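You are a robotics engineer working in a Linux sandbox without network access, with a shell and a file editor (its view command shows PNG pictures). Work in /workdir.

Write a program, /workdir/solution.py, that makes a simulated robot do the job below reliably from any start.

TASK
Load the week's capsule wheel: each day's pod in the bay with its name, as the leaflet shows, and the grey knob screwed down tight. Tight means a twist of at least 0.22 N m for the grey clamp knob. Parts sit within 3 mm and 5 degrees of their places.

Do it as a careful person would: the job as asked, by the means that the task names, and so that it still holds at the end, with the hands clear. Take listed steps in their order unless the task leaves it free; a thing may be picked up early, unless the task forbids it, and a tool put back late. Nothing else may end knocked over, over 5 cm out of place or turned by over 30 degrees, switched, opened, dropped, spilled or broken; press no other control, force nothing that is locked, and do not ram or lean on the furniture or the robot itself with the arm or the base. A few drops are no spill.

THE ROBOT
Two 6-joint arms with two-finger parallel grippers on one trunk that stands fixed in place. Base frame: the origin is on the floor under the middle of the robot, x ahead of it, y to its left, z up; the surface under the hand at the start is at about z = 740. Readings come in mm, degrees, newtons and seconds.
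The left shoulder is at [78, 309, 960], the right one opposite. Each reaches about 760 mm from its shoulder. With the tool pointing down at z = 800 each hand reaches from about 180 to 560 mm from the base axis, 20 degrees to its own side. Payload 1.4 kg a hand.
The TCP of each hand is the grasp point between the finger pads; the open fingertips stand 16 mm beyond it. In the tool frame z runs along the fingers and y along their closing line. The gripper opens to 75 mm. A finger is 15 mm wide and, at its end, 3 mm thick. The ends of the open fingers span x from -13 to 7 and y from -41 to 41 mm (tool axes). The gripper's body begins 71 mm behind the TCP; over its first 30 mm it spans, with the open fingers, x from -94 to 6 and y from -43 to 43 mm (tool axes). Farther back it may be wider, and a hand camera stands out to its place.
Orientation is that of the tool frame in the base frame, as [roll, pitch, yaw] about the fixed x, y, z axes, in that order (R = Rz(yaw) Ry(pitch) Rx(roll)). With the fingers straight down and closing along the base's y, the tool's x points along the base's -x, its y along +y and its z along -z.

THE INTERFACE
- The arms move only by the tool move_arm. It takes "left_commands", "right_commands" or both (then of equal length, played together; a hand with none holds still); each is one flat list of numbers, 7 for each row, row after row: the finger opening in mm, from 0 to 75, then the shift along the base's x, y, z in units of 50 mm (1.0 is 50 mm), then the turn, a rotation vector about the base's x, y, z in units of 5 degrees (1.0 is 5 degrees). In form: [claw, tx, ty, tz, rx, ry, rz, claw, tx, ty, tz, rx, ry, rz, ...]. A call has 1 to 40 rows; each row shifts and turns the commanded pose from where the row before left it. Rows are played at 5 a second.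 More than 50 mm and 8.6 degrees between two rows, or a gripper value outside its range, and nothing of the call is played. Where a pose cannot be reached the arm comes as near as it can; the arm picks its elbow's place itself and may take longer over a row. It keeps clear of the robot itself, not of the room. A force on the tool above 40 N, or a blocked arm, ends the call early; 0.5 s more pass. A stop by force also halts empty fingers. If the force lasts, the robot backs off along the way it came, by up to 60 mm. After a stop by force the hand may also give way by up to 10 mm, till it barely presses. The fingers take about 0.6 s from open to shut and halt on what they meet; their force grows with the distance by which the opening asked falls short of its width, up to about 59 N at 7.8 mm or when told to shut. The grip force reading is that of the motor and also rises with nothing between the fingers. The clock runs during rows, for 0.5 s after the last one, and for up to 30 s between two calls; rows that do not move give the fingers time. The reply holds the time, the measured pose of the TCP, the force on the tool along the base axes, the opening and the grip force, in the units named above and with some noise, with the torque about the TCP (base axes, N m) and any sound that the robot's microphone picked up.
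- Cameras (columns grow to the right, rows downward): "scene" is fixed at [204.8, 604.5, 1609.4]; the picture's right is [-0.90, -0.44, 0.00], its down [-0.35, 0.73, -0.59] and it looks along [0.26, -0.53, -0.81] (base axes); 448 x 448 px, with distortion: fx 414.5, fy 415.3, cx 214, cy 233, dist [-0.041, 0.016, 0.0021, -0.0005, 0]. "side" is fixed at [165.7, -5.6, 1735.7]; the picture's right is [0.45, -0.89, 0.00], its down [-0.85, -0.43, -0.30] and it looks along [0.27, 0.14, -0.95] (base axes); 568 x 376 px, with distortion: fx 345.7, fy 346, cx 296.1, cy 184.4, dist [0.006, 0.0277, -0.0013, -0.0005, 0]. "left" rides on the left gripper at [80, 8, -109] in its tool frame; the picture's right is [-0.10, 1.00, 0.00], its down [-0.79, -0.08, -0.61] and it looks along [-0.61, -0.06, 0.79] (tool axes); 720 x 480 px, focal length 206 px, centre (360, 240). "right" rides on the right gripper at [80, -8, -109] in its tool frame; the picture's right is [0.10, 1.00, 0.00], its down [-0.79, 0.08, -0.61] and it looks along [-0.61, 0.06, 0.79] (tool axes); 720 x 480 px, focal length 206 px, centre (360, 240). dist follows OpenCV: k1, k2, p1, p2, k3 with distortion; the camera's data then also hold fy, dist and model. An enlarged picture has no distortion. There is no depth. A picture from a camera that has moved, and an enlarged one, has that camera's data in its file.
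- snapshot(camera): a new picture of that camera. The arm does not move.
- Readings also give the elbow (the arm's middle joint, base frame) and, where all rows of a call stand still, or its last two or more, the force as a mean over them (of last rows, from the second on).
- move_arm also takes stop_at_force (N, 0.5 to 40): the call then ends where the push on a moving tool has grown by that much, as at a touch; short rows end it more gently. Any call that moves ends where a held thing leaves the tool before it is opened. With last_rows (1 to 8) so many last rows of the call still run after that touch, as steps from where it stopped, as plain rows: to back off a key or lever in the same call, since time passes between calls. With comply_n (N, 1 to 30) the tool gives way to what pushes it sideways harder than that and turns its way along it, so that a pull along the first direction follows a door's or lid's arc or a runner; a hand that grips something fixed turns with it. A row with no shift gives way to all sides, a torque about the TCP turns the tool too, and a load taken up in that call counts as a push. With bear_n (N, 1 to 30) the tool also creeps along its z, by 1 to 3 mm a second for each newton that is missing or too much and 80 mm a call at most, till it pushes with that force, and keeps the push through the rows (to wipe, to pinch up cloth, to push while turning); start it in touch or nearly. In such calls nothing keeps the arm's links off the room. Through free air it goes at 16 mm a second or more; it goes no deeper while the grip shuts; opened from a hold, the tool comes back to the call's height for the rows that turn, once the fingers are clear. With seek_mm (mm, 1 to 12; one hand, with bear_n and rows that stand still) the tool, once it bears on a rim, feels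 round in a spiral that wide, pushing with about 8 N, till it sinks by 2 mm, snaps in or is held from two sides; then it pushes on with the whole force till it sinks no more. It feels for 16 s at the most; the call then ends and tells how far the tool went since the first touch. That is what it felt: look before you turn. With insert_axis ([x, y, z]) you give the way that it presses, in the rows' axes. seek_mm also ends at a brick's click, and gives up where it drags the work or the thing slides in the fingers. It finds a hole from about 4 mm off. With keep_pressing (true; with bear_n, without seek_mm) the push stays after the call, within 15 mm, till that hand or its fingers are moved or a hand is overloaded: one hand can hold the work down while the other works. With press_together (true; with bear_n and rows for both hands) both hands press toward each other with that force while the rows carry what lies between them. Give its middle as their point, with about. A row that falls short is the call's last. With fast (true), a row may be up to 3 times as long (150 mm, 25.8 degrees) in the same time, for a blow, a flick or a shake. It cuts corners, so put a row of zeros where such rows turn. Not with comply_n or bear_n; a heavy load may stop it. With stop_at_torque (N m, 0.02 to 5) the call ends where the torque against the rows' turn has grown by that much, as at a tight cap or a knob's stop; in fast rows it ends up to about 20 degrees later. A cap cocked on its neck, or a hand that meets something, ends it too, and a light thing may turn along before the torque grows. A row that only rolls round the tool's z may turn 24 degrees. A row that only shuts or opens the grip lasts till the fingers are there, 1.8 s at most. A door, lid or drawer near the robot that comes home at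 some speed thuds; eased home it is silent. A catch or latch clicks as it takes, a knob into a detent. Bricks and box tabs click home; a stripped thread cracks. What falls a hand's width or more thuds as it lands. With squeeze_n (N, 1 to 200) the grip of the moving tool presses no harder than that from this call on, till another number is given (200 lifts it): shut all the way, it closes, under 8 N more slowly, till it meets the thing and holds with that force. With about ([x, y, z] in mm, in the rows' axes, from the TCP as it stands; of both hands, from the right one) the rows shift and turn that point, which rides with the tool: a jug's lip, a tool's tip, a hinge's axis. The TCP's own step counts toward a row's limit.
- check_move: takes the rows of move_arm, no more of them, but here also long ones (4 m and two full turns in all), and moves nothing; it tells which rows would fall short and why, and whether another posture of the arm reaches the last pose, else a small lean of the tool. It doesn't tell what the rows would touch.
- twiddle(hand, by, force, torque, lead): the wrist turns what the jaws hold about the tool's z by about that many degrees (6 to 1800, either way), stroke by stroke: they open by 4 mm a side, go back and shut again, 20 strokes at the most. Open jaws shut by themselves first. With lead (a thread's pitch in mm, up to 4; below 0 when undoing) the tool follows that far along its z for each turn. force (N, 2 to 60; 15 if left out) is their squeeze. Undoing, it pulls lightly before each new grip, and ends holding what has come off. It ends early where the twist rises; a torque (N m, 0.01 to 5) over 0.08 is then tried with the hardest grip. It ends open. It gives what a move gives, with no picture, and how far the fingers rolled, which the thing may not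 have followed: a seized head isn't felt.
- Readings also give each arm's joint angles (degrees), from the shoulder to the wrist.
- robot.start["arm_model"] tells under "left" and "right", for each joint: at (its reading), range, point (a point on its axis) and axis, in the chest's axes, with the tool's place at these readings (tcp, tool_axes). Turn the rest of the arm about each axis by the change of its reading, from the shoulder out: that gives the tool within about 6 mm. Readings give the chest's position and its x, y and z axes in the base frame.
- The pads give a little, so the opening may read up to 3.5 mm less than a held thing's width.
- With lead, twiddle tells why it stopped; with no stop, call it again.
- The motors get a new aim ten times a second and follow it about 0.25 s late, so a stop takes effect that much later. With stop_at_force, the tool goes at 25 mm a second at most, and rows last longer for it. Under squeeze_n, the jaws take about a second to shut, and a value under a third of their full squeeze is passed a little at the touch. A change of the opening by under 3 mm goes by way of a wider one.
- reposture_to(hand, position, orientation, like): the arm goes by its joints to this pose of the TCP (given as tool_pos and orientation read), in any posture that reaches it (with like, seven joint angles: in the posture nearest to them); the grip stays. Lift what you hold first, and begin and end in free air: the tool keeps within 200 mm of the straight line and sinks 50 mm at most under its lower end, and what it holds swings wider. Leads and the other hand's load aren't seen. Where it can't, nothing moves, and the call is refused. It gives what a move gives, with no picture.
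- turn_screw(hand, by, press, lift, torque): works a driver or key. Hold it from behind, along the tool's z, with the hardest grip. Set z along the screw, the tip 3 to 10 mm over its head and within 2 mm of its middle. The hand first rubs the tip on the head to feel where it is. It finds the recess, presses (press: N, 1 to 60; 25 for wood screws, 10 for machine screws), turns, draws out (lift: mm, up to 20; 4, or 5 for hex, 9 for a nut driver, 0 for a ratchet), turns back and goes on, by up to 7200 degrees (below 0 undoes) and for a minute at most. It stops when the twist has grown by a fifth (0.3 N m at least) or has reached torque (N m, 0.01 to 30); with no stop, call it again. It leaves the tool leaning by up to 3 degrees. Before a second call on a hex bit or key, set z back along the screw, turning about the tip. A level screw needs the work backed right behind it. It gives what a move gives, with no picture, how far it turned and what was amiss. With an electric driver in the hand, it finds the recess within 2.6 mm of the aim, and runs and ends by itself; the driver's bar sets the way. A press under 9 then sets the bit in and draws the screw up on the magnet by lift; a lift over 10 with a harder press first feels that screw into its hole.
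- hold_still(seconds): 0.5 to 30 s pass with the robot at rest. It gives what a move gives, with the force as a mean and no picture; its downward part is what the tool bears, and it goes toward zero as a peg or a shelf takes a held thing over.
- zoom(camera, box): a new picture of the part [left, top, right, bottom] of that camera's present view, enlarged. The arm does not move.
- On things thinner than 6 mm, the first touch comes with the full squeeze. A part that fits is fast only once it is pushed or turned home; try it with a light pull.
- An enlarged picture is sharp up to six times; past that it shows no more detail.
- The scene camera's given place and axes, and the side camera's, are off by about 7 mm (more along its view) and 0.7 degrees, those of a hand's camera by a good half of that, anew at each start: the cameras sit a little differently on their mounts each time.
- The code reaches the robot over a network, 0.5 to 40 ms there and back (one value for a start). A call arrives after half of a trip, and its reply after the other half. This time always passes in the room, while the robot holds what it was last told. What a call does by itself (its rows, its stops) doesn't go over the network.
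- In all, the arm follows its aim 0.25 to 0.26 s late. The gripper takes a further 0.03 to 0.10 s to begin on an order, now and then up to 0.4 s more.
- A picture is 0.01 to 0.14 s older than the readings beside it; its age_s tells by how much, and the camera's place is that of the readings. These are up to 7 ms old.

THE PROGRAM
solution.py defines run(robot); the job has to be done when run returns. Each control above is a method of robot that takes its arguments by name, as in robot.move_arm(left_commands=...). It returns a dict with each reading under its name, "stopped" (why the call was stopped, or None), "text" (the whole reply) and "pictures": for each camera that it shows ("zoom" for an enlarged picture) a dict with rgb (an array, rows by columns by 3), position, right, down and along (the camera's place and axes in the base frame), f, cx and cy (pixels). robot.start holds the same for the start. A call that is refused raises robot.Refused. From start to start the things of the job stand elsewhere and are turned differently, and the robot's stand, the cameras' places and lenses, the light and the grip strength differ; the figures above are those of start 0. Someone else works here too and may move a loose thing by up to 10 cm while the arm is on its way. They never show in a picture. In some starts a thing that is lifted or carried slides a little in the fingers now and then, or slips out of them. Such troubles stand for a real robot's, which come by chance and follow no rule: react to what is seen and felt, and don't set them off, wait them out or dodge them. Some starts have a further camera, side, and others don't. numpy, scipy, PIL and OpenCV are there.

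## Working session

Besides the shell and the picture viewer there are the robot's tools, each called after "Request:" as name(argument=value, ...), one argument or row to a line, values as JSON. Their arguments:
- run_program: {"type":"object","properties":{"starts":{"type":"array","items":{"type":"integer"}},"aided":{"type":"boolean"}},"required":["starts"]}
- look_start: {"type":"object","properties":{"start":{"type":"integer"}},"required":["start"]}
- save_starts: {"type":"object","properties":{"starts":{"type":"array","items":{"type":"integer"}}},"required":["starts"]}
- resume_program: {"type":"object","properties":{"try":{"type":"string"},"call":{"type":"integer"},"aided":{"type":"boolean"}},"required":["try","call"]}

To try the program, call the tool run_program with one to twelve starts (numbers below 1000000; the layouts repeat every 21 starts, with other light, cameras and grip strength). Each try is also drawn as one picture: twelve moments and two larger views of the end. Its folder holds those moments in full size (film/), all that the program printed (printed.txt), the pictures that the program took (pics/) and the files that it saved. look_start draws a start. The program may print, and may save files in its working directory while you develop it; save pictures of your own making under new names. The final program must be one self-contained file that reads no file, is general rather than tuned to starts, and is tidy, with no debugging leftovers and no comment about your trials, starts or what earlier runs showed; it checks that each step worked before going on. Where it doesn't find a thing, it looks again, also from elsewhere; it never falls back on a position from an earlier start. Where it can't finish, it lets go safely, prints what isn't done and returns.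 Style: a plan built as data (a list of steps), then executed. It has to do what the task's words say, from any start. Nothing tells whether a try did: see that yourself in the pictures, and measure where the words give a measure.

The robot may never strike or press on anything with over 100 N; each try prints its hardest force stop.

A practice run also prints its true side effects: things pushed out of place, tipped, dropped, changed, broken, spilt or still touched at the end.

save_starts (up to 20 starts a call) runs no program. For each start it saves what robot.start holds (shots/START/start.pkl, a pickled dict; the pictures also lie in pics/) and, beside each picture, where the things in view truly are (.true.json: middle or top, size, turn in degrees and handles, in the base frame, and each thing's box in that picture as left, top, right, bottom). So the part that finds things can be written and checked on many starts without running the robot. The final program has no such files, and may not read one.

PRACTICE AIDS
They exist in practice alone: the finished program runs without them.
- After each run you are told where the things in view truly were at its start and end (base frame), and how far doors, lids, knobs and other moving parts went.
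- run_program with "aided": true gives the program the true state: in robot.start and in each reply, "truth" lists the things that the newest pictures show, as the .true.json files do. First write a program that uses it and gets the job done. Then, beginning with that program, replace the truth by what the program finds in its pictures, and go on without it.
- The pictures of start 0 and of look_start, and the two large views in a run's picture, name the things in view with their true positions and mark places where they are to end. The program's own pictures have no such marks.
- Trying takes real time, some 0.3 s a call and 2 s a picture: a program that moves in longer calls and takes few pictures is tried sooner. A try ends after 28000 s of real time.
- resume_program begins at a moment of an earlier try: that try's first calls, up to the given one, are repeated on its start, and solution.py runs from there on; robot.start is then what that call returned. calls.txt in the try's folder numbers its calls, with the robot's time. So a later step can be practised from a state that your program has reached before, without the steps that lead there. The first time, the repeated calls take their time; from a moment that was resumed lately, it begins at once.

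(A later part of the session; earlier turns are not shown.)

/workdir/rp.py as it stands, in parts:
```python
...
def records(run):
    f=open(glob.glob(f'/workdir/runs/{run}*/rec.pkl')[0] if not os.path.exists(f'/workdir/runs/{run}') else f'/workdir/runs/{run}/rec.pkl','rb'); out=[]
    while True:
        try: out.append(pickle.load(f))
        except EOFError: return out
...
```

```bash
cd /workdir; cat build.sh; cat exp/dev.py; cat exp/traces.py; cat exp/tail.py; cat t2.py t15.py t7.py t8.py; cat rp.py; cat dv.py | head -80
```

```text
#!/bin/bash
cd /workdir; python mk.py a,b,c,e,f,g,h,i,j,k,l,m "$@" dev traces tail; python -c "import ast;ast.parse(open('solution.py').read())"

# ======== development harness (not part of the final program)
import pickle,time,traceback,os
np.set_printoptions(precision=1,suppress=True,linewidth=200)
LOGF=open('log.txt','w') if 'OFFLINE' not in globals() else None
NOW=[0,0]
def log(*a): print(f'[{NOW[0]} {NOW[1]:.0f}s]',*a,file=LOGF,flush=True)
def small(r):
    r=dict(r); r['pictures']={k:dict(v,rgb=cv2.imencode('.png',np.ascontiguousarray(v['rgb']),[cv2.IMWRITE_PNG_COMPRESSION,1])[1]) for k,v in r.get('pictures',{}).items()}; return r
class Recorder:
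    def __init__(s,robot):
        s.r=robot; s.start=robot.start; s.Refused=robot.Refused; s.f=open('rec.pkl','wb'); pickle.dump(('start',{},small(robot.start)),s.f)
    def __getattr__(s,name):
        def call(**k):
            r=getattr(s.r,name)(**k); pickle.dump((name,k,small(r)),s.f); s.f.flush(); NOW[0]+=1; NOW[1]=r.get('clock',NOW[1])
            if r.get('stopped'): log('STOPPED',r['stopped'])
            for l in r['text'].split('\n'):
                if 'sound' in l or 'hear' in l or 'microphone' in l: log('SOUND',l[:150])
            return r
        return call
def P(T): return 'None' if T is None else f'{T[:3,3]} h{heading_of(T):.1f} t{tilt_of(T):.1f}'
def show(x):
    if isinstance(x,np.ndarray): return P(x) if x.shape==(4,4) else str(x) if x.size<8 else ''
    if isinstance(x,Arm): return x.side
    if isinstance(x,(Pod,Knob)): return x.name[:3]
    if isinstance(x,Fit): return f'fit{x.share:.2f}/{x.count}'
    if isinstance(x,Transfer): return f'<{x.arm.side} {x.part.name[:3]} w{x.width} slant{180-tilt_of(x.target@x.grip):.0f} room{x.arm.room(x.target@x.grip):.0f} {"FINAL" if x.final else P(x.target)}>'
    if isinstance(x,(list,tuple)): return '['+','.join(map(show,x))+']' if len(x)<9 else ''
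    if isinstance(x,float): return f'{x:.2f}'
    return str(x) if x is None or isinstance(x,(int,str,bool,np.bool_)) else ''
def trace(cls,*names,before=False):
    for name in names:
        if not hasattr(cls,name): continue
        def wrap(f,name=name):
            def g(s,*a,**k):
                if before: log('>',name,*map(show,a))
                try: r=f(s,*a,**k)
                except Setback as e:
                    if not hasattr(e,'told'): log('SETBACK in',name,e); e.told=1
                    raise
                if not before: log('  ',name,*map(show,a[:3] if name!='measure' or len(a)<4 else a[:2]),'->',*([P(r.pose)] if isinstance(r,Fit) else []),show(r),*([gap(a[3],r.pose)] if name=='measure' and len(a)>3 and r is not None else []),LAST[0] if name=='measure' and r is None else '')
                return r
            return g
        setattr(cls,name,wrap(getattr(cls,name)))
LAST=['']
_fe=fit_edges
def fit_edges(view,*a):
    f=_fe(view,*a)
    if len(LAST)<2 or LAST[1] is not view or f.share>LAST[2]: LAST[:]=show(f),view,f.share
    return f
_learn=Arm.learn
def learn(s,f): log('   learn',s.side,show(f),gap(np.eye(4),s.camera@f.pose)); _learn(s,f)
Arm.learn=learn
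exec(open('/workdir/exp/traces.py').read()) if 'OFFLINE' in globals() else None
def save(job):
    if LOGF is None: return
    sc=job.scene; h=sc.held
    st=dict(arms=[{k:v for k,v in vars(a).items() if k not in('robot','linkage','wide','reply')} for a in job.arms],start=small(job.arms[0].robot.start),
        parts=[(p.pose,p.placed) for p in sc.parts],board=sc.board,job={k:v for k,v in vars(job).items() if isinstance(v,(int,float,bool))},
        held=h and (job.arms.index(h.arm),sc.parts.index(h.part),h.grip,h.width,h.target,h.final))
    pickle.dump(st,open(f'state_{NOW[0]}.pkl','wb')); log('saved')
def restore(robot,path):
    st=pickle.load(open(path,'rb')); now=robot.start; s0=dict(st['start']); s0['pictures']={k:dict(v,rgb=cv2.imdecode(v['rgb'],1)) for k,v in s0['pictures'].items()}
    robot.start=s0; job=Job(robot); sc=job.scene; NOW[0]=int(path.split('_')[-1][:-4])
    r=robot.hold_still(seconds=.5)
    for a,d in zip(job.arms,st['arms']): vars(a).update(d); a.reply=r
    for p,(T,pl) in zip(sc.parts,st['parts']): p.pose,p.placed=T,pl
    sc.board=st['board']; vars(job).update(st['job']); job.calibrated=list(job.arms)
    if st['held']: i,j,*rest=st['held']; sc.held=Transfer(job.arms[i],sc.parts[j],*rest)
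    return job
trace(Scene,'find_wheel','measure','search','check_bays')
trace(Planner,'next_transfer')
def saving(name):
    f=getattr(Job,name)
    def g(s,*a,**k): save(s); return f(s,*a,**k)
    setattr(Job,name,g)
for n in('seat','mount','tighten','fit_in'): saving(n)
trace(Job,'calibrate','seat','mount','tighten','inspect','pick','stand','fit_in','recover','survey','release',before=True)
trace(Job,'travel')
_approach=Arm.approach
def approach(s,T,*a):
    r=_approach(s,T,*a); log('   approach miss',gap(T,s.pose)); return r
Arm.approach=approach
_trim=Arm.trim
def trim(s): log('   trim',gap(s.linkage.forward(s.course), s.read)); _trim(s)
Arm.trim=trim
trace(Job,'knob_height','careful_stroke','best_swing')
_stroke=Job.stroke
def stroke(s,arm,grip,start,end,height,**k):
    r=_stroke(s,arm,grip,start,end,height,**k); log(f'   stroke {start:.0f}>{end:.0f} h{height:.1f} M',np.round(arm.reading('moment')*100),'F',arm.reading('contact_force'),f'w{arm.width:.1f}',r or ''); return r
Job.stroke=stroke
_sw=Scene.see_wheel
def see_wheel(s,arm):
    r=_sw(s,arm); h=s.held
    if h and h.arm is arm and norm(h.place[:2,3])<70 and h.place[2,3]<75: log('   held at',gap(getattr(h.part,'goal',pose(49*UP,turn(2,heading_of(h.place)))),h.place),'F',arm.reading('contact_force'))
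    return r
Scene.see_wheel=see_wheel
trace(Job,'overlook',before=True)
_cb=Scene.check_bays
def check_bays(s,arm,view):
    was=[p for p in s.pods if p.placed]; r=_cb(s,arm,view)
    for p in was:
        if not p.placed: log('UNSEATED',p.name)
    return r
Scene.check_bays=check_bays
_run=run
def run(robot):
    t0=time.process_time()
    try: _run(Recorder(robot))
    except Exception: log(traceback.format_exc()); raise
    finally: log('cpu',round(time.process_time()-t0))
from rp import *
import rp
rec=records(sys.argv[1]); ns=eval(sys.argv[2]); a,b=min(ns),max(ns)
_log=rp.log
rp.log=lambda *x: _log(*x) if a<=NOW[0]<=b and len(sys.argv)>4 else None
keep={}
_f=rp.fit_edges
def fe(*x):
    f=_f(*x); e=rp.FITS[-1]
    if e[0] in ns and (e[0] not in keep or f.share>=keep[e[0]][2].share): keep[e[0]]=e
    return f
rp.fit_edges=fe
R=Replay(rec,b+1)
states=sorted(int(f.split('_')[-1][:-4]) for f in glob.glob(f'runs/{sys.argv[1]}/state_*.pkl')); states=[s for s in states if s<a]
try:
    if states:
        R.last=max(j for j in range(states[-1]+1) if rec[j][0] not in('zoom','snapshot')); R.i=states[-1]; R.hold_still=lambda seconds: rec[R.last][2]
        job=restore(R,f'runs/{sys.argv[1]}/state_{states[-1]}.pkl'); rp.Job=lambda robot:job
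        job.inspected=job.inspected
    run(R)
except End: pass
tile([drawn(*keep[n]) if n in keep else list(big(rec[n][2])['pictures'].values())[0]['rgb'] for n in ns if rec[n][0] in('zoom','snapshot')],'v/a.png',int(sys.argv[3]) if len(sys.argv)>3 else 3,360)
from rp import *
import rp
runname,n,method=sys.argv[1],int(sys.argv[2]),sys.argv[3]; ns=eval(sys.argv[4])
rec=records(runname); R=Replay(rec,max(ns)+1)
R.last=max(j for j in range(n+1) if rec[j][0] not in('zoom','snapshot')); R.i=n; R.hold_still=lambda seconds: rec[R.last][2]
job=restore(R,f'runs/{runname}/state_{n}.pkl')
if len(sys.argv)<7: rp.log=lambda *a:None
keep={}
_f=rp.fit_edges
def fe(*x):
    f=_f(*x); e=rp.FITS[-1]
    if e[0] in ns and (e[0] not in keep or f.share>=keep[e[0]][2].share): keep[e[0]]=e
    return f
rp.fit_edges=fe
try: exec(method)
except (End,Setback) as e: print('ended',e)
tile([drawn(*keep[n]) if n in keep else list(big(rec[n][2])['pictures'].values())[0]['rgb'] for n in ns if rec[n][0] in('zoom','snapshot')],'v/a.png',int(sys.argv[5]) if len(sys.argv)>5 else 3,360)
from rp import *
import rp
runname,n=sys.argv[1],int(sys.argv[2]); ns=eval(sys.argv[3]) if len(sys.argv)>3 else []
rec=records(runname); R=Replay(rec)
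R.last=max(j for j in range(n+1) if rec[j][0] not in('zoom','snapshot')); R.i=n; R.hold_still=lambda seconds: rec[R.last][2]
job=restore(R,f'runs/{runname}/state_{n}.pkl'); h=job.scene.held
try:
    if isinstance(h.part,Pod): job.fit_in(min(h.part.goals,key=lambda g:job.arms[0].room(g)*0),8,1.2)
    else: job.fit_in(pose(49*UP,turn(2,float(sys.argv[4]))),7,.8)
except (End,Setback) as e: print(e)
best={}
for e in FITS:
    if e[0] in ns: best[e[0]]=e
if ns: tile([drawn(*best[n]) for n in ns if n in best],'v/a.png',3,360)
from rp import *
import rp,re
rp.log=lambda *a:None
for runname in sys.argv[1:]:
    rec=records(runname)
    for m in re.finditer(r'\[(\d+) \d+s\] > fit_in \[(.*?)\] h(\S+) t(\S+) (\S+)',open(f'runs/{runname}/log.txt').read()):
        n=int(m[1]); R=Replay(rec)
        R.last=max(j for j in range(n+1) if rec[j][0] not in('zoom','snapshot')); R.i=n; R.hold_still=lambda seconds: rec[R.last][2]
        job=restore(R,f'runs/{runname}/state_{n}.pkl'); h=job.scene.held; arm=h.arm
        pod=isinstance(h.part,Pod)
        tg=h.part.goals[int(round(float(m[4])/3))] if pod else pose(49*UP,turn(2,float(m[3])))
        out=[]
        def rel(T,G):
            s=unit((T-arm.camera)[:3,3]*(1,1,0)); d=(T-G)[:3,3]; return np.array([d@s,d@np.cross(UP,s),d[2]])
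        sh=Arm.shift
        def shift(s,step,*a,**k):
            out.append(rel(h.place,tg)); return sh(s,step,*a,**k)
        Arm.shift=shift
        try:
            job.fit_in(tg,8 if pod else 7,1.2 if pod else .8); out.append(rel(h.place,tg))
            el=np.degrees(np.arcsin(-unit((h.place-arm.camera)[:3,3])[2]))
            txt=f'el{el:.0f} '+' '.join(map(str,out))
            if pod:
                job.release(PLACE_ROOM); h.part.pose,h.part.placed=h.part.goal,True; v=job.scene.see_wheel(arm)
                for p in job.scene.pods:
                    guess,bl=inv(arm.camera)@p.goal,job.scene.blockers(arm,p,WHEEL)
                    if v and p is h.part:
                        f=fit_edges(v,guess,Pod.edges,bl,(3,)*6,REACHES); txt+=f' seen {rel(arm.camera@f.pose,p.goal)} {f.count}'
        except (End,Setback) as e: txt=str(e)
        Arm.shift=sh
        print(runname[4:],n,h.part.name[:3],arm.side[0],txt)
from dv import *
OFFLINE=True
exec(src(*'abcefghijklm')); exec(open('/workdir/exp/dev.py').read())
def big(r):
    r=dict(r); r['pictures']={k:dict(v,rgb=cv2.imdecode(v['rgb'],1)) for k,v in r.get('pictures',{}).items()}; return r
def records(run):
    f=open(glob.glob(f'/workdir/runs/{run}*/rec.pkl')[0] if not os.path.exists(f'/workdir/runs/{run}') else f'/workdir/runs/{run}/rec.pkl','rb'); out=[]
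    while True:
        try: out.append(pickle.load(f))
        except EOFError: return out
class End(BaseException): pass
class Replay:
    Refused=KeyError
    def __init__(s,rec,stop=None): s.rec=rec; s.i=0; s.start=big(rec[0][2]); s.stop=stop or len(rec); s.last=0
    def segment(s):
        j=s.last+1
        while j<len(s.rec) and s.rec[j][0] in('zoom','snapshot'): yield j; j+=1
    def give(s,j):
        s.i=j; NOW[:]=j,s.rec[j][2].get('clock',0)
        if j>=s.stop: raise End
        return big(s.rec[j][2])
    def snapshot(s,camera):
        js=[j for j in s.segment() if s.rec[j][0]=='snapshot' and s.rec[j][1]['camera']==camera]
        if not js: js=[j for j in range(s.last,0,-1) if s.rec[j][0]=='snapshot' and s.rec[j][1]['camera']==camera]; print('(old snapshot)')
        return s.give(next((j for j in js if j>s.i),js[0]))
    def zoom(s,camera,box):
        js=[j for j in s.segment() if s.rec[j][0]=='zoom' and s.rec[j][1]['camera']==camera]
        d=lambda j:np.abs(np.array(s.rec[j][1]['box'])-box).max()/(box[2]-box[0])
        j=min(js,key=lambda j:d(j)+.01*(j<=s.i)) if js else None
        if j is not None and d(j)<.25: return s.give(j)
        print('(made-up zoom)'); r=s.snapshot(camera); p=dict(r['pictures'][camera]); k=720/(box[2]-box[0])
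        p['rgb']=cv2.warpAffine(p['rgb'],np.array([[k,0,-k*box[0]+(k-1)/2],[0,k,-k*box[1]+(k-1)/2]]),(720,480),flags=cv2.INTER_CUBIC); p['f']*=k; p['cx']=(p['cx']-box[0])*k; p['cy']=(p['cy']-box[1])*k
        return dict(r,pictures={'zoom':p})
    def __getattr__(s,name):
        def call(**k):
            j=max([s.last,*s.segment()])+1
            if j>=len(s.rec): raise End
            s.last=j; return s.give(j)
        return call
FITS=[]
exec(open("/workdir/exp/traces.py").read()) if 0 else None
_fit=fit_edges
def fit_edges(view,guess,edges_of,blockers,*a):
    f=_fit(view,guess,edges_of,blockers,*a); FITS.append((NOW[0],view,f,edges_of,blockers,guess)); del FITS[:-60]; return f
def drawn(n,view,f,edges_of,blockers,guess=None):
    im=view.rgb.astype(np.uint8).copy(); E=edges_of(inv(f.pose)[:3,3]).seen(view,f.pose,blockers)
    for u in view.pixels(apply(f.pose,E.points)): cv2.circle(im,tuple(int(round(a*16)) for a in u),20,(0,255,255),-1,cv2.LINE_AA,4)
    cv2.putText(im,f'{n} {f.share:.2f}/{f.count}',(8,30),0,1,(255,0,255),2); return im
def sheet(first=0,last=1e9,cols=3,h=320):
    best={}
    for e in FITS:
        if first<=e[0]<=last and (e[0] not in best or e[2].share>=best[e[0]][2].share): best[e[0]]=e
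    tile([drawn(*e) for e in best.values()],'/workdir/v/a.png',cols,h)
def pics(rec,ns,cols=3,h=320): tile([list(big(rec[n][2])['pictures'].values())[0]['rgb'] for n in ns],'/workdir/v/a.png',cols,h)
import pickle,sys,os,glob,json
def src(*names):
    return ''.join(open(f).read() for n in names for f in sorted(glob.glob(f'/workdir/src/{n}_*.py')))
import numpy as np, cv2
np.set_printoptions(precision=2,suppress=True,linewidth=170)
def tile(ims,out,cols=3,h=None):
    if h: ims=[cv2.resize(i,(int(i.shape[1]*h/i.shape[0]),h),interpolation=cv2.INTER_AREA if h<i.shape[0] else cv2.INTER_CUBIC) for i in ims]
    H=max(i.shape[0] for i in ims);W=max(i.shape[1] for i in ims)
    M=np.zeros(((len(ims)+cols-1)//cols*H,min(cols,len(ims))*W,3),np.uint8)
    for k,i in enumerate(ims): M[k//cols*H:k//cols*H+i.shape[0],k%cols*W:k%cols*W+i.shape[1]]=i
    cv2.imwrite(out,M[:,:,::-1])
def load(run): return pickle.load(open(f'/workdir/runs/{run}/log.pkl','rb'))
```

```bash
cd /workdir; for s in 8 6; do echo "=== $s"; grep -E "SETBACK|STOP|SOUND|UNSEAT|next_tr" runs/025_start$s/log.txt | cut -c1-200 | head -70; done
```

```text
=== 8
[35 45s]    next_transfer True -> <right Mon w40 slant0 room16 [-165.  -90.    2.] h30.0 t0.0> 
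[44 59s]    next_transfer True -> <right Mon w40 slant1 room15 [-165.  -90.    2.] h30.0 t0.0> 
[65 74s]    next_transfer True -> <left Mon w40 slant0 room11 FINAL> 
[75 89s]    next_transfer True -> <left Mon w40 slant1 room11 FINAL> 
[105 116s]    next_transfer True -> <left Tue w40 slant5 room15 [-165.  -90.    2.] h120.0 t0.0> 
[114 131s]    next_transfer True -> <left Tue w40 slant5 room15 [-165.  -90.    2.] h120.0 t0.0> 
[133 153s]    next_transfer True -> <left Tue w40 slant0 room24 FINAL> 
[142 168s]    next_transfer True -> <left Tue w40 slant1 room22 FINAL> 
[171 192s]    next_transfer True -> <left Wed w57 slant45 room30 [-165.  -90.    2.] h90.0 t0.0> 
[187 217s] SETBACK in pick the Wednesday pod is not where it was
[203 226s]    next_transfer True -> <left Wed w57 slant50 room38 [-165.  -90.    2.] h150.0 t0.0> 
[222 255s] SETBACK in pick the fingers did not get round the Wednesday pod
[236 265s]    next_transfer True -> <left Wed w57 slant50 room38 [-165.  -90.    2.] h150.0 t0.0> 
[254 296s] SETBACK in pick the fingers did not get round the Wednesday pod
[270 306s]    next_transfer True -> <left Wed w57 slant50 room38 [-165.  -90.    2.] h150.0 t0.0> 
[288 337s] SETBACK in pick the fingers did not get round the Wednesday pod
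[302 347s]    next_transfer True -> <left Wed w57 slant50 room38 [-165.  -90.    2.] h150.0 t0.0> 
[320 377s] SETBACK in pick the fingers did not get round the Wednesday pod
[334 387s]    next_transfer True -> <left Wed w57 slant50 room38 [-165.  -90.    2.] h150.0 t0.0> 
[352 416s] SETBACK in pick the fingers did not get round the Wednesday pod
[366 426s]    next_transfer True -> <left Wed w57 slant50 room38 [-165.  -90.    2.] h150.0 t0.0> 
[385 456s] SETBACK in pick the fingers did not get round the Wednesday pod
=== 6
[36 44s]    next_transfer True -> <left Mon w40 slant0 room12 FINAL> 
[46 61s]    next_transfer True -> <left Mon w40 slant2 room12 FINAL> 
[76 87s]    next_transfer True -> <left Tue w40 slant0 room30 FINAL> 
[85 104s]    next_transfer True -> <left Tue w40 slant1 room29 FINAL> 
[111 124s]    next_transfer True -> <left Wed w57 slant35 room33 [-165.   90.    2.] h90.0 t0.0> 
[120 141s]    next_transfer True -> <left Wed w57 slant36 room32 [-165.   90.    2.] h90.0 t0.0> 
[138 158s]    next_transfer True -> <left Wed w40 slant5 room27 FINAL> 
[147 173s]    next_transfer True -> <left Wed w40 slant5 room26 FINAL> 
[172 192s]    next_transfer True -> <left Thu w40 slant30 room30 [-165.   90.    2.] h180.0 t0.0> 
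[182 209s]    next_transfer True -> <left Thu w40 slant31 room29 [-165.   90.    2.] h180.0 t0.0> 
[200 226s]    next_transfer True -> <left Thu w40 slant10 room21 FINAL> 
[209 242s]    next_transfer True -> <left Thu w40 slant11 room21 FINAL> 
[233 266s]    next_transfer True -> <left Fri w40 slant10 room19 FINAL> 
[246 286s]    next_transfer True -> <left Fri w40 slant11 room16 FINAL> 
[287 331s]    next_transfer True -> <left Sat w40 slant10 room19 [-165.  -90.    2.] h150.0 t0.0> 
[295 345s] SETBACK in pick the Saturday pod is not where it was
[307 355s]    next_transfer True -> <left Sat w40 slant25 room27 [-165.  -90.    2.] h120.0 t0.0> 
[311 361s]    next_transfer True -> <left Sat w40 slant25 room27 [-165.  -90.    2.] h120.0 t0.0> 
[331 402s] SETBACK in pick the fingers did not get round the Saturday pod
[341 413s]    next_transfer True -> <left Sat w40 slant5 room43 [-165.  -90.    2.] h120.0 t0.0> 
[359 449s] SETBACK in pick the fingers did not get round the Saturday pod
[371 461s]    next_transfer True -> <left Sat w40 slant30 room40 [-165.  -90.    2.] h120.0 t0.0> 
[389 492s] SETBACK in pick the fingers did not get round the Saturday pod
[399 502s]    next_transfer True -> <left Sat w57 slant5 room40 [-165.  -90.    2.] h120.0 t0.0> 
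[417 534s] SETBACK in pick the fingers did not get round the Saturday pod
[428 542s]    next_transfer True -> <left Sat w28 slant0 room21 [ -65. -180.   20.] h150.0 t90.0> 
[446 584s]    next_transfer True -> <left Sat w28 slant2 room22 [ -65. -180.   20.] h150.0 t90.0> 
[460 618s]    next_transfer True -> <right Sat w28 slant56 room31 [ -65.  -180.    20.5] h-30.0 t90.0> 
[467 641s] SETBACK in pick the Saturday pod is not where it was
[477 649s]    next_transfer True -> <right Sat w28 slant56 room32 [ -65.  -180.    20.5] h-30.0 t90.0> 
[484 675s] SETBACK in pick the Saturday pod is not where it was
```

```bash
cd /workdir; awk -F'[][ ]' '$2>=160 && $2<=256' runs/025_start8/log.txt | grep -v "trim" | cut -c1-190; cat shots/8/pics/000_scene.true.json | head -c 2500
```

```text
[160 192s]    travel right [-236.7 -210.6  288. ] h-177.5 t153.0 -> None 
[161 192s]    learn left fit0.95/437 [ 0.4  1.7 -0.6  0.2 -0.1 -0. ]
[161 192s]    check_bays left  -> [Mon,Tue] 
[162 192s]    learn right fit0.97/451 [-0.3  0.7 -0.1 -0.  -0.   0.1]
[162 192s]    check_bays right  -> [Mon,Tue] 
[165 192s]    measure right Wed [172.6   3.3  10. ] -> [173.9   0.3  11.4] h-170.7 t0.8 fit0.99/118 
[166 192s]    measure left Thu [-88.1 147.8  10. ] -> [-89.6 144.8  13.4] h116.3 t0.3 fit0.98/124 
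[167 192s]    measure right Fri [ 152.5 -227.6   10. ] -> [ 172.8 -230.5   -3.4] h86.3 t9.7 fit0.77/58 
[168 192s]    measure left Fri [ 149.4 -223.8   10. ] -> [ 153.3 -231.9   10.3] h97.6 t0.7 fit0.99/126 
[169 192s]    measure left Sat [-149.1   31.9   10. ] -> [-153.5   31.8    2.9] h67.7 t0.5 fit0.96/108 
[170 192s]    measure right Sun [ -70.8 -307.3   10. ] -> [ -80.6 -302.3   14.8] h-64.4 t0.4 fit0.98/115 
[171 192s]    measure left cla [  6. 306.   0.] -> [  4.6 306.8  -1.5] h-0.0 t0.2 fit0.87/146 
[171 192s]    search [left,right] [Wed,Thu,Fri,Sat,Sun,cla] -> None 
[171 192s]    next_transfer True -> <left Wed w57 slant45 room30 [-165.  -90.    2.] h90.0 t0.0> 
[171 192s] > pick <left Wed w57 slant45 room30 [-165.  -90.    2.] h90.0 t0.0>
[172 198s]    travel right [-251.3 -563.4  268. ] h-177.5 t160.0 -> None 
[173 202s]    travel left [156.3  -6.1  67. ] h162.9 t134.6 -> None 
[174 202s]    learn left fit0.92/125 [ 4.5 -2.7  1.4 -0.2  0.1 -0.3]
[175 202s]    measure left Wed -> [169.9  -0.7  10.9] h-171.3 t0.3 fit0.92/109 [ 0.2  0.8 -3.2 -0.3  0.8 -0.6] 
[177 206s]    approach miss [ 2.2  0.4  6.5 -0.2 -1.   0.1]
[178 206s]    measure left Wed -> [173.4   1.1  10.5] h-171.2 t1.0 fit1.00/119 [ 3.6  1.8 -0.4  0.3  0.6  0.1] 
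[180 210s]    approach miss [-3.6  1.7  2.8  0.  -0.1 -0.1]
[181 210s]    measure left Wed -> [174.6   0.8  10.2] h-171.1 t0.4 fit0.99/103 [ 2.6 -0.7 -0.7 -0.1 -0.1  0.1] 
[183 213s]    approach miss [-6.2  2.3 -7.5 -0.  -0.  -0.1]
[184 213s]    measure left Wed -> [166.7   4.6   8.8] h-166.6 t3.4 fit0.96/72 [-6.5  3.2 -1.8  1.5  2.5  4.5] 
[186 217s]    approach miss [-19.    6.7 -27.5   0.9   2.9   0.3]
[187 217s]    measure left Wed -> None fit0.94/29
[187 217s] SETBACK in pick the Wednesday pod is not where it was
[187 217s] > recover
[188 218s] > seat Wed
[188 218s] saved
[188 218s] > survey Wed
[189 223s]    travel left [-219.2  343.1  278. ] h-178.6 t160.0 -> None 
[190 226s]    travel right [-210.6 -349.5  278. ] h-177.5 t160.0 -> None 
[191 226s]    learn left fit0.93/431 [-4.   1.8  0.1  0.1 -0.   0. ]
[191 226s]    check_bays left  -> [Mon,Tue] 
[192 226s]    learn right fit0.97/430 [-1.  -0.5 -1.6 -0.4 -0.2  0.2]
[192 226s]    check_bays right  -> [Mon,Tue] 
[195 226s]    measure right Wed [171.5  -2.8  10. ] -> [170.6  -6.6  11.8] h-154.4 t1.0 fit0.97/115 
[196 226s]    measure left Thu [-88.3 147.7  10. ] -> [-89.7 144.7  13.2] h116.7 t0.5 fit0.97/115 
[197 226s]    measure right Fri [ 153.1 -225.4   10. ] -> [ 154.5 -226.2    9.1] h97.0 t1.0 fit0.99/77 
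[198 226s]    measure left Fri [ 150.2 -224.2   10. ] -> [ 154.6 -234.7    9.6] h97.1 t1.1 fit0.96/112 
[199 226s]    measure left Sat [-153.2   36.4   10. ] -> [-153.5   31.9    2.6] h67.7 t0.4 fit0.98/125 
[200 226s]    measure right Sun [-158.7   27.8   10. ] -> None fit0.98/125
[201 226s]    measure left Sun [ -74.2 -315.9   10. ] -> [ -63.8 -340.1   -6.6] h-60.8 t9.6 fit0.63/72 
[202 226s]    measure right Sun [ -89.6 -305.2   10. ] -> [ -80.4 -303.    15. ] h-64.3 t0.5 fit0.98/109 
[203 226s]    measure left cla [  6.1 304.1   0. ] -> [  3.8 306.8  -1.1] h0.0 t0.4 fit0.89/149 
[203 226s]    search [left,right] [Wed,Thu,Fri,Sat,Sun,cla] -> None 
[203 226s]    next_transfer True -> <left Wed w57 slant50 room38 [-165.  -90.    2.] h150.0 t0.0> 
[203 226s] > pick <left Wed w57 slant50 room38 [-165.  -90.    2.] h150.0 t0.0>
[204 231s]    travel right [-251.3 -563.4  268. ] h-177.5 t160.0 -> None 
[205 236s]    travel left [154.8 -17.8  66.4] h178.9 t129.5 -> None 
[206 236s]    learn left fit0.95/70 [-1.3 -0.5 -1.7  0.3  1.   0.1]
[207 236s]    measure left Wed -> [168.   -8.9  13.9] h-155.8 t0.6 fit0.97/116 [ 1.3  0.6 -0.6 -1.  -0.1 -1.5] 
[209 239s]    approach miss [ 1.9 -3.2 28.2 -0.5 -0.9 -0.1]
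[210 239s]    measure left Wed -> [167.8  -5.   10.7] h-155.5 t0.3 fit0.93/111 [-0.2  3.9 -3.2  0.   0.3  0.3] 
[212 243s]    approach miss [ 2.3 -4.5 32.1 -0.5 -0.8 -0.3]
[213 243s]    measure left Wed -> [167.8  -4.8  10. ] h-155.4 t0.3 fit0.93/111 [ 0.3  0.1 -0.8  0.1  0.3  0.2] 
[215 247s]    approach miss [ 4.  -5.3 36.4 -0.7 -1.3 -0.5]
[216 247s]    measure left Wed -> [167.8  -4.8  10. ] h-155.4 t0.2 fit0.94/112 [ 0.3  0.1 -0.1  0.1  0.3  0. ] 
[218 251s]    approach miss [ 5.6 -5.1 38.3 -0.7 -1.5 -0. ]
[219 251s]    measure left Wed -> [167.6  -5.    9.8] h-155.5 t0.3 fit0.95/113 [-0.  -0.2 -0.3  0.1  0.2 -0.1] 
[221 255s]    approach miss [ 6.6 -6.3 42.2 -1.1 -2.1 -0.2]
[222 255s]    measure left Wed -> [167.6  -4.7   9.9] h-155.4 t0.2 fit0.94/112 [0.  0.2 0.1 0.1 0.2 0.1] 
[222 255s] SETBACK in pick the fingers did not get round the Wednesday pod
[222 255s] > recover
[223 258s] > seat Wed
[223 258s] saved
[223 258s] > survey Wed
[224 262s]    travel left [-174.9  174.2  248. ] h-178.6 t160.0 -> None 
[225 265s]    travel right [-178.1 -178.   248. ] h-177.5 t160.0 -> None 
[226 265s]    learn left fit0.97/466 [-2.   2.5 -0.4  0.1  0.   0.1]
[226 265s]    check_bays left  -> [Mon,Tue] 
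[227 265s]    learn right fit0.98/451 [ 0.1  0.4 -0.1 -0.1 -0.1  0.1]
[227 265s]    check_bays right  -> [Mon,Tue] 
[230 265s]    measure right Wed [172.1  -8.4  10. ] -> [168.2  -8.3  13.4] h-153.8 t1.1 fit0.99/118 
[231 265s]    measure left Thu [-88.9 147.6  10. ] -> [-63.8 137.8 -17.1] h106.0 t36.1 fit0.72/73 
[232 265s]    measure right Thu [-88.2 154.1  10. ] -> [-89.9 144.9  13.6] h116.4 t0.3 fit1.00/117 
[233 265s]    measure right Fri [ 155.1 -229.4   10. ] -> [ 149.7 -227.9   12.6] h97.7 t0.7 fit1.00/92 
[234 265s]    measure left Sat [-149.    32.4   10. ] -> [-153.2   31.3    2.1] h67.6 t1.1 fit1.00/112 
[235 265s]    measure right Sun [ -71.9 -308.2   10. ] -> [ -80.1 -302.2   14.8] h-64.2 t0.5 fit0.99/116 
[236 265s]    measure left cla [  4.1 306.    0. ] -> [  3.6 307.   -1.4] h0.0 t0.3 fit0.90/152 
[236 265s]    search [left,right] [Wed,Thu,Fri,Sat,Sun,cla] -> None 
[236 265s]    next_transfer True -> <left Wed w57 slant50 room38 [-165.  -90.    2.] h150.0 t0.0> 
[236 265s] > pick <left Wed w57 slant50 room38 [-165.  -90.    2.] h150.0 t0.0>
[237 272s]    travel right [-251.3 -563.4  268. ] h-177.5 t160.0 -> None 
[238 276s]    travel left [154.6 -17.7  66.6] h179.2 t129.8 -> None 
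[239 276s]    measure left Wed -> [167.8  -9.9  11.4] h-155.9 t0.5 fit1.00/119 [ 1.4 -0.9 -3.2 -1.2 -0.2 -2.1] 
[241 279s]    approach miss [ 2.3 -3.4 28.8 -0.4 -0.8 -0.2]
[242 279s]    measure left Wed -> [167.4  -6.2   9.4] h-155.6 t0.2 fit0.93/111 [-0.4  3.7 -2.   0.1  0.3  0.3] 
[244 283s]    approach miss [ 3.1 -7.5 33.3 -1.  -1.3 -0.4]
[245 283s]    measure left Wed -> [167.1  -5.7   8.9] h-155.4 t0.1 fit0.93/111 [-0.2  0.5 -0.6  0.1  0.3  0.2] 
[247 288s]    approach miss [ 3.  -7.1 35.1 -1.1 -1.2 -0.3]
[248 288s]    measure left Wed -> [167.2  -5.6   8.8] h-155.5 t0.2 fit0.92/110 [ 0.   0.1 -0.   0.1  0.2  0. ] 
[250 292s]    approach miss [ 3.9 -8.2 37.7 -1.3 -1.4 -0.4]
[251 292s]    measure left Wed -> [167.3  -5.5   8.7] h-155.5 t0.2 fit0.94/112 [ 0.1  0.1 -0.2  0.1  0.1  0. ] 
[253 296s]    approach miss [ 5.7 -8.8 42.  -1.3 -2.1 -0.4]
[254 296s]    measure left Wed -> [167.1  -5.5   8.3] h-155.4 t0.1 fit0.93/111 [-0.1  0.  -0.4  0.1  0.1  0.1] 
[254 296s] SETBACK in pick the fingers did not get round the Wednesday pod
[254 296s] > recover
[255 299s] > seat Wed
[255 299s] saved
[255 299s] > survey Wed
[256 303s]    travel left [-287.1  261.4  258. ] h-178.6 t168.0 -> None 
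{"time_s": 0.0, "things": [{"name": "red monday pod", "centre": [471.0, -97.0, 766.0], "size": [65.0, 40.0, 28.0], "yaw": -149.0, "tilt": 0, "foot_top_z": [752.0, 780.0], "box": [246, 172, 270, 194]}, {"name": "orange tuesday pod", "centre": [408.0, 386.0, 758.0], "size": [65.0, 40.0, 28.0], "yaw": 57.0, "tilt": 14, "foot_top_z": [736.0, 781.0], "box": [223, 356, 256, 391]}, {"name": "yellow wednesday pod", "centre": [721.0, 109.0, 766.0], "size": [65.0, 40.0, 28.0], "yaw": -81.0, "tilt": 0, "foot_top_z": [752.0, 780.0], "box": [121, 213, 144, 242]}, {"name": "green thursday pod", "centre": [460.0, 255.0, 766.0], "size": [65.0, 40.0, 28.0], "yaw": -154.0, "tilt": 0, "foot_top_z": [752.0, 780.0], "box": [217, 293, 247, 321]}, {"name": "blue friday pod", "centre": [699.0, -118.0, 766.0], "size": [65.0, 40.0, 28.0], "yaw": -173.0, "tilt": 0, "foot_top_z": [752.0, 780.0], "box": [157, 152, 181, 171]}, {"name": "purple saturday pod", "centre": [397.0, 141.0, 754.0], "size": [65.0, 40.0, 28.0], "yaw": 158.0, "tilt": 0, "foot_top_z": [740.0, 768.0], "box": [253, 257, 279, 285]}, {"name": "pink sunday pod", "centre": [471.0, -193.0, 766.0], "size": [65.0, 40.0, 28.0], "yaw": 26.0, "tilt": 0, "foot_top_z": [752.0, 780.0], "box": [249, 146, 272, 166]}, {"name": "grey clamp knob", "centre": [553.0, 417.0, 763.0], "size": [80.0, 80.0, 22.0], "yaw": -109.0, "tilt": 0, "foot_top_z": [752.0, 774.0], "box": [140, 353, 184, 396]}, {"name": "pod wheel", "centre": [550.0, 110.0, 780.0], "size": [200.0, 200.0, 56.0], "yaw": -90.0, "tilt": 0, "foot_top_z": [752.0, 808.0], "box": [160, 208, 249, 282]}, {"name": "dark work board", "centre": [600.0, 110.0, 749.0], "size": [630.0, 320.0, 18.0], "yaw": -90.0, "tilt": 0, "foot_top_z": [740.0, 758.0], "box": [60, 140, 274, 394]}]}
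```

```bash
cd /workdir; python t2.py 025_start8 '[174,177,180,183,186,187,206,209,212,215,218,221]' 3 2>&1 | tail -5
```

```text
Setback in 'put the Wednesday pod in its bay': the Wednesday pod is not where it was
```

View /workdir/v/a.png

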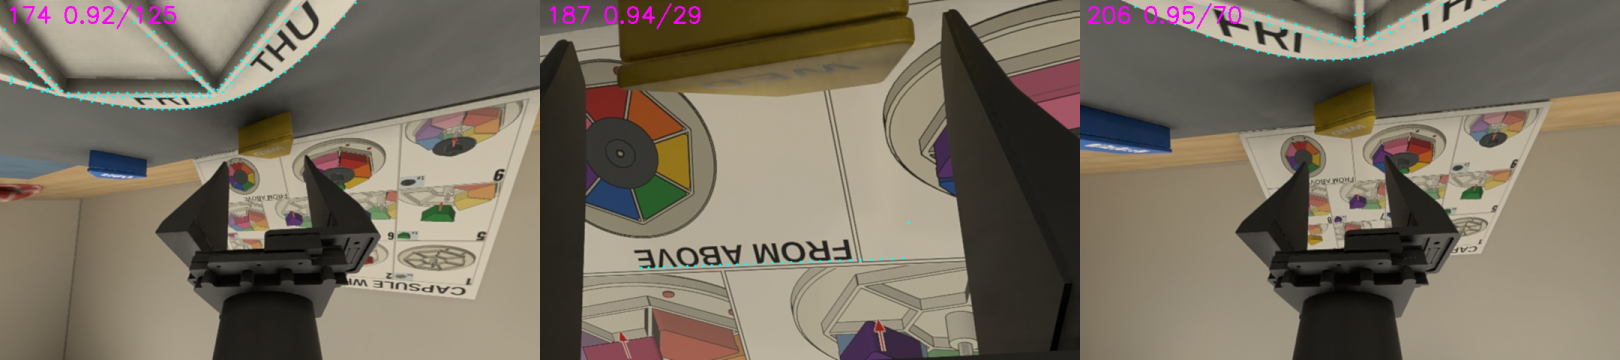

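```bash
cd /workdir; cat > t17.py <<'E'
from rp import *
rec=records(sys.argv[1])
for n in eval(sys.argv[2]):
    k=rec[n]
    if k[0]=='move_arm':
        r=k[2]; s='left' if 'left_commands' in k[1] else 'right'
        print(n,s,len(k[1][s+'_commands'])//7,np.array(r[s+'_tool_pos']),np.array(r[s+'_orientation']),np.array(r[s+'_joint angles']),'F',np.array(r[s+'_contact_force']),r['stopped'])
        extra=[l for l in r['text'].split('\n') if not any(w in l for w in('tool_pos','orientation','contact_force','moment','grip_width','finger_force','joint angles','elbow','chest','clock'))]
        if len(sys.argv)>3: print(extra)
E
python t17.py 025_start8 'range(173,222)' v
```

```text
173 left 18 [704.  106.6 815. ] [-179.8   45.9  162.1] [16.5 78.4  0.  25.2 30.6 88.8 -1. ] F [-8.1  2.7 -1.5] None
['left_mean force: [-4.91, 1.91, -0.24]', 'right_mean force: [0.65, 0.3, 0.14]', "left joints allow a turn about the tool's z of: [120.0, -120.0]"]
176 left 3 [706.4 101.6 807.1] [-179.4   45.9  162.4] [16.8 84.7  0.  14.2 35.2 88.9 -0.6] F [ 1.1  0.4 -0.5] None
["left joints allow a turn about the tool's z of: [120.0, -30.0]"]
177 left 9 [714.6 103.9 792.2] [-179.4   47.7  161.5] [16.2 87.3  0.  13.2 31.9 87.7 -1.6] F [-0.3 -1.  -0.4] None
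["left joints allow a turn about the tool's z of: [110.0, -40.0]"]
179 left 4 [715.4 101.6 825.3] [-179.4   48.9  162.2] [16.5 81.4  0.  18.5 31.2 88.5 -0.8] F [ 6.8 -1.6 -4.5] None
["left joints allow a turn about the tool's z of: [120.0, -30.0]"]
180 left 9 [709.6 107.1 785.3] [-179.2   45.9  161.4] [16.  86.8  0.  14.8 32.5 87.4 -1.8] F [ 1.3 -1.  -0.5] None
["left joints allow a turn about the tool's z of: [110.0, -40.0]"]
182 left 4 [715.4 102.3 826.7] [-179.1   48.8  162.6] [16.4 82.3  0.  16.2 32.7 88.4 -0.7] F [-2.4  1.2  0.9] None
["left joints allow a turn about the tool's z of: [30.0, -30.0]"]
183 left 9 [710.9 106.3 774.8] [-179.1   46.3  161.7] [16.1 88.9  0.  13.1 31.7 87.4 -1.6] F [-0.1 -0.2 -3.2] None
["left joints allow a turn about the tool's z of: [110.0, -120.0]"]
185 left 4 [710.3 103.1 811.3] [-179.5   47.2  165.5] [17.1 81.1  0.  21.2 30.5 91.4  1.8] F [ 7.  -1.7 -3.7] None
["left joints allow a turn about the tool's z of: [40.0, -30.0]"]
186 left 9 [699.4 110.6 754. ] [-179.4   42.7  165. ] [16.5 90.5  0.  12.7 34.2 90.4  1.1] F [-1.6  0.2 -5.2] None
["left joints allow a turn about the tool's z of: [30.0, -120.0]"]
188 left 4 [705.2 110.5 811.4] [-179.3   45.2  164.9] [16.4 81.2  0.  20.  33.6 90.2  0.9] F [-8.5  2.3  3. ] None
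["left joints allow a turn about the tool's z of: [120.0, -120.0]"]
189 left 22 [ 338.1  456.  1033. ] [179.9  21.8 179.8] [-31.2   2.    0.   90.4  68.7  78.9 -29.5] F [-1.7 -1.1 -0.4] None
['left_mean force: [-2.66, -1.73, -1.58]', 'right_mean force: [0.48, 0.23, -0.03]', "left joints allow a turn about the tool's z of: [90.0, -160.0]"]
190 right 9 [ 342.  -239.7 1031.1] [178.8  19.9 179.5] [12.1 -4.2  0.  96.8 67.7 93.1 11.9] F [-0.2 -0.1 -0.2] None
['left_mean force: [-1.39, -1.17, -0.65]', 'right_mean force: [0.11, -0.8, -1.52]', "right joints allow a turn about the tool's z of: [110.0, -140.0]"]
204 right 9 [ 299.5 -454.4 1016.5] [179.2  18.5 179.8] [-34.4  -2.6   0.   98.2  69.3  79.1 -32.8] F [0.7 1.  0.3] None
['left_mean force: [-1.22, -1.33, -0.41]', 'right_mean force: [0.78, 0.83, 0.14]', "right joints allow a turn about the tool's z of: [160.0, -80.0]"]
205 left 21 [711.6  91.7 826.4] [-179.4   51.8  178.5] [ 20.4  75.8   0.   31.2  22.6 104.2  11.9] F [ 3.3  0.4 -0.3] None
['left_mean force: [-0.04, 0.75, -0.81]', 'right_mean force: [0.18, 0.56, -0.23]', "left joints allow a turn about the tool's z of: [130.0, -100.0]"]
208 left 1 [711.5  87.8 813.7] [-178.    52.2  178.8] [ 20.4  75.9   0.   34.1  19.  103.1  12. ] F [-2.8  0.2  0.3] None
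["left joints allow a turn about the tool's z of: [130.0, -100.0]"]
209 left 10 [712.4  89.5 813. ] [-177.3   52.5  178.6] [ 20.1  75.    0.   36.3  17.1 102.1  11.5] F [-0.4 -1.3  7.7] None
["left joints allow a turn about the tool's z of: [130.0, -100.0]"]
211 left 4 [713.2  92.1 820.3] [-177.2   52.4  179.6] [ 20.   74.9   0.   34.9  18.8 102.7  12.1] F [-1.4 -0.1 -0.9] None
["left joints allow a turn about the tool's z of: [130.0, -100.0]"]
212 left 10 [711.   94.3 810.8] [-177.9   51.7  178.1] [ 19.7  74.9   0.   36.5  17.9 101.7  11.1] F [-12.3   3.3  10.8] None
["left joints allow a turn about the tool's z of: [130.0, -100.0]"]
214 left 4 [712.9  94.5 817.9] [-178.2   52.5  179.4] [ 20.   74.8   0.   35.5  18.4 103.5  12. ] F [-6.2  2.6  0.5] None
["left joints allow a turn about the tool's z of: [130.0, -100.0]"]
215 left 10 [712.1  95.3 811.7] [-177.7   52.   178.5] [ 19.6  74.7   0.   36.9  17.4 101.9  11.3] F [-6.2  1.6  9.1] None
["left joints allow a turn about the tool's z of: [130.0, -100.0]"]
217 left 5 [711.6  94.8 812.4] [-178.4   51.8  179.2] [ 20.   75.5   0.   35.   19.1 103.4  12. ] F [-18.4   6.8   3.5] None
["left joints allow a turn about the tool's z of: [130.0, -100.0]"]
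218 left 10 [712.4  96.6 810.5] [-177.9   51.7  179. ] [ 19.6  75.6   0.   35.2  18.6 102.5  11.7] F [-15.4   4.7  11.4] None
["left joints allow a turn about the tool's z of: [130.0, -100.0]"]
220 left 6 [711.2  94.5 813.1] [-178.    51.9  179.2] [ 19.9  74.9   0.   36.   18.4 102.9  12. ] F [-16.9   6.9   1.5] None
["left joints allow a turn about the tool's z of: [130.0, -100.0]"]
221 left 10 [711.9  95.4 811.6] [-177.5   52.   178.8] [ 19.6  74.7   0.   37.   17.3 101.9  11.4] F [ 2.4 -2.1 10.7] None
["left joints allow a turn about the tool's z of: [130.0, -100.0]"]
```

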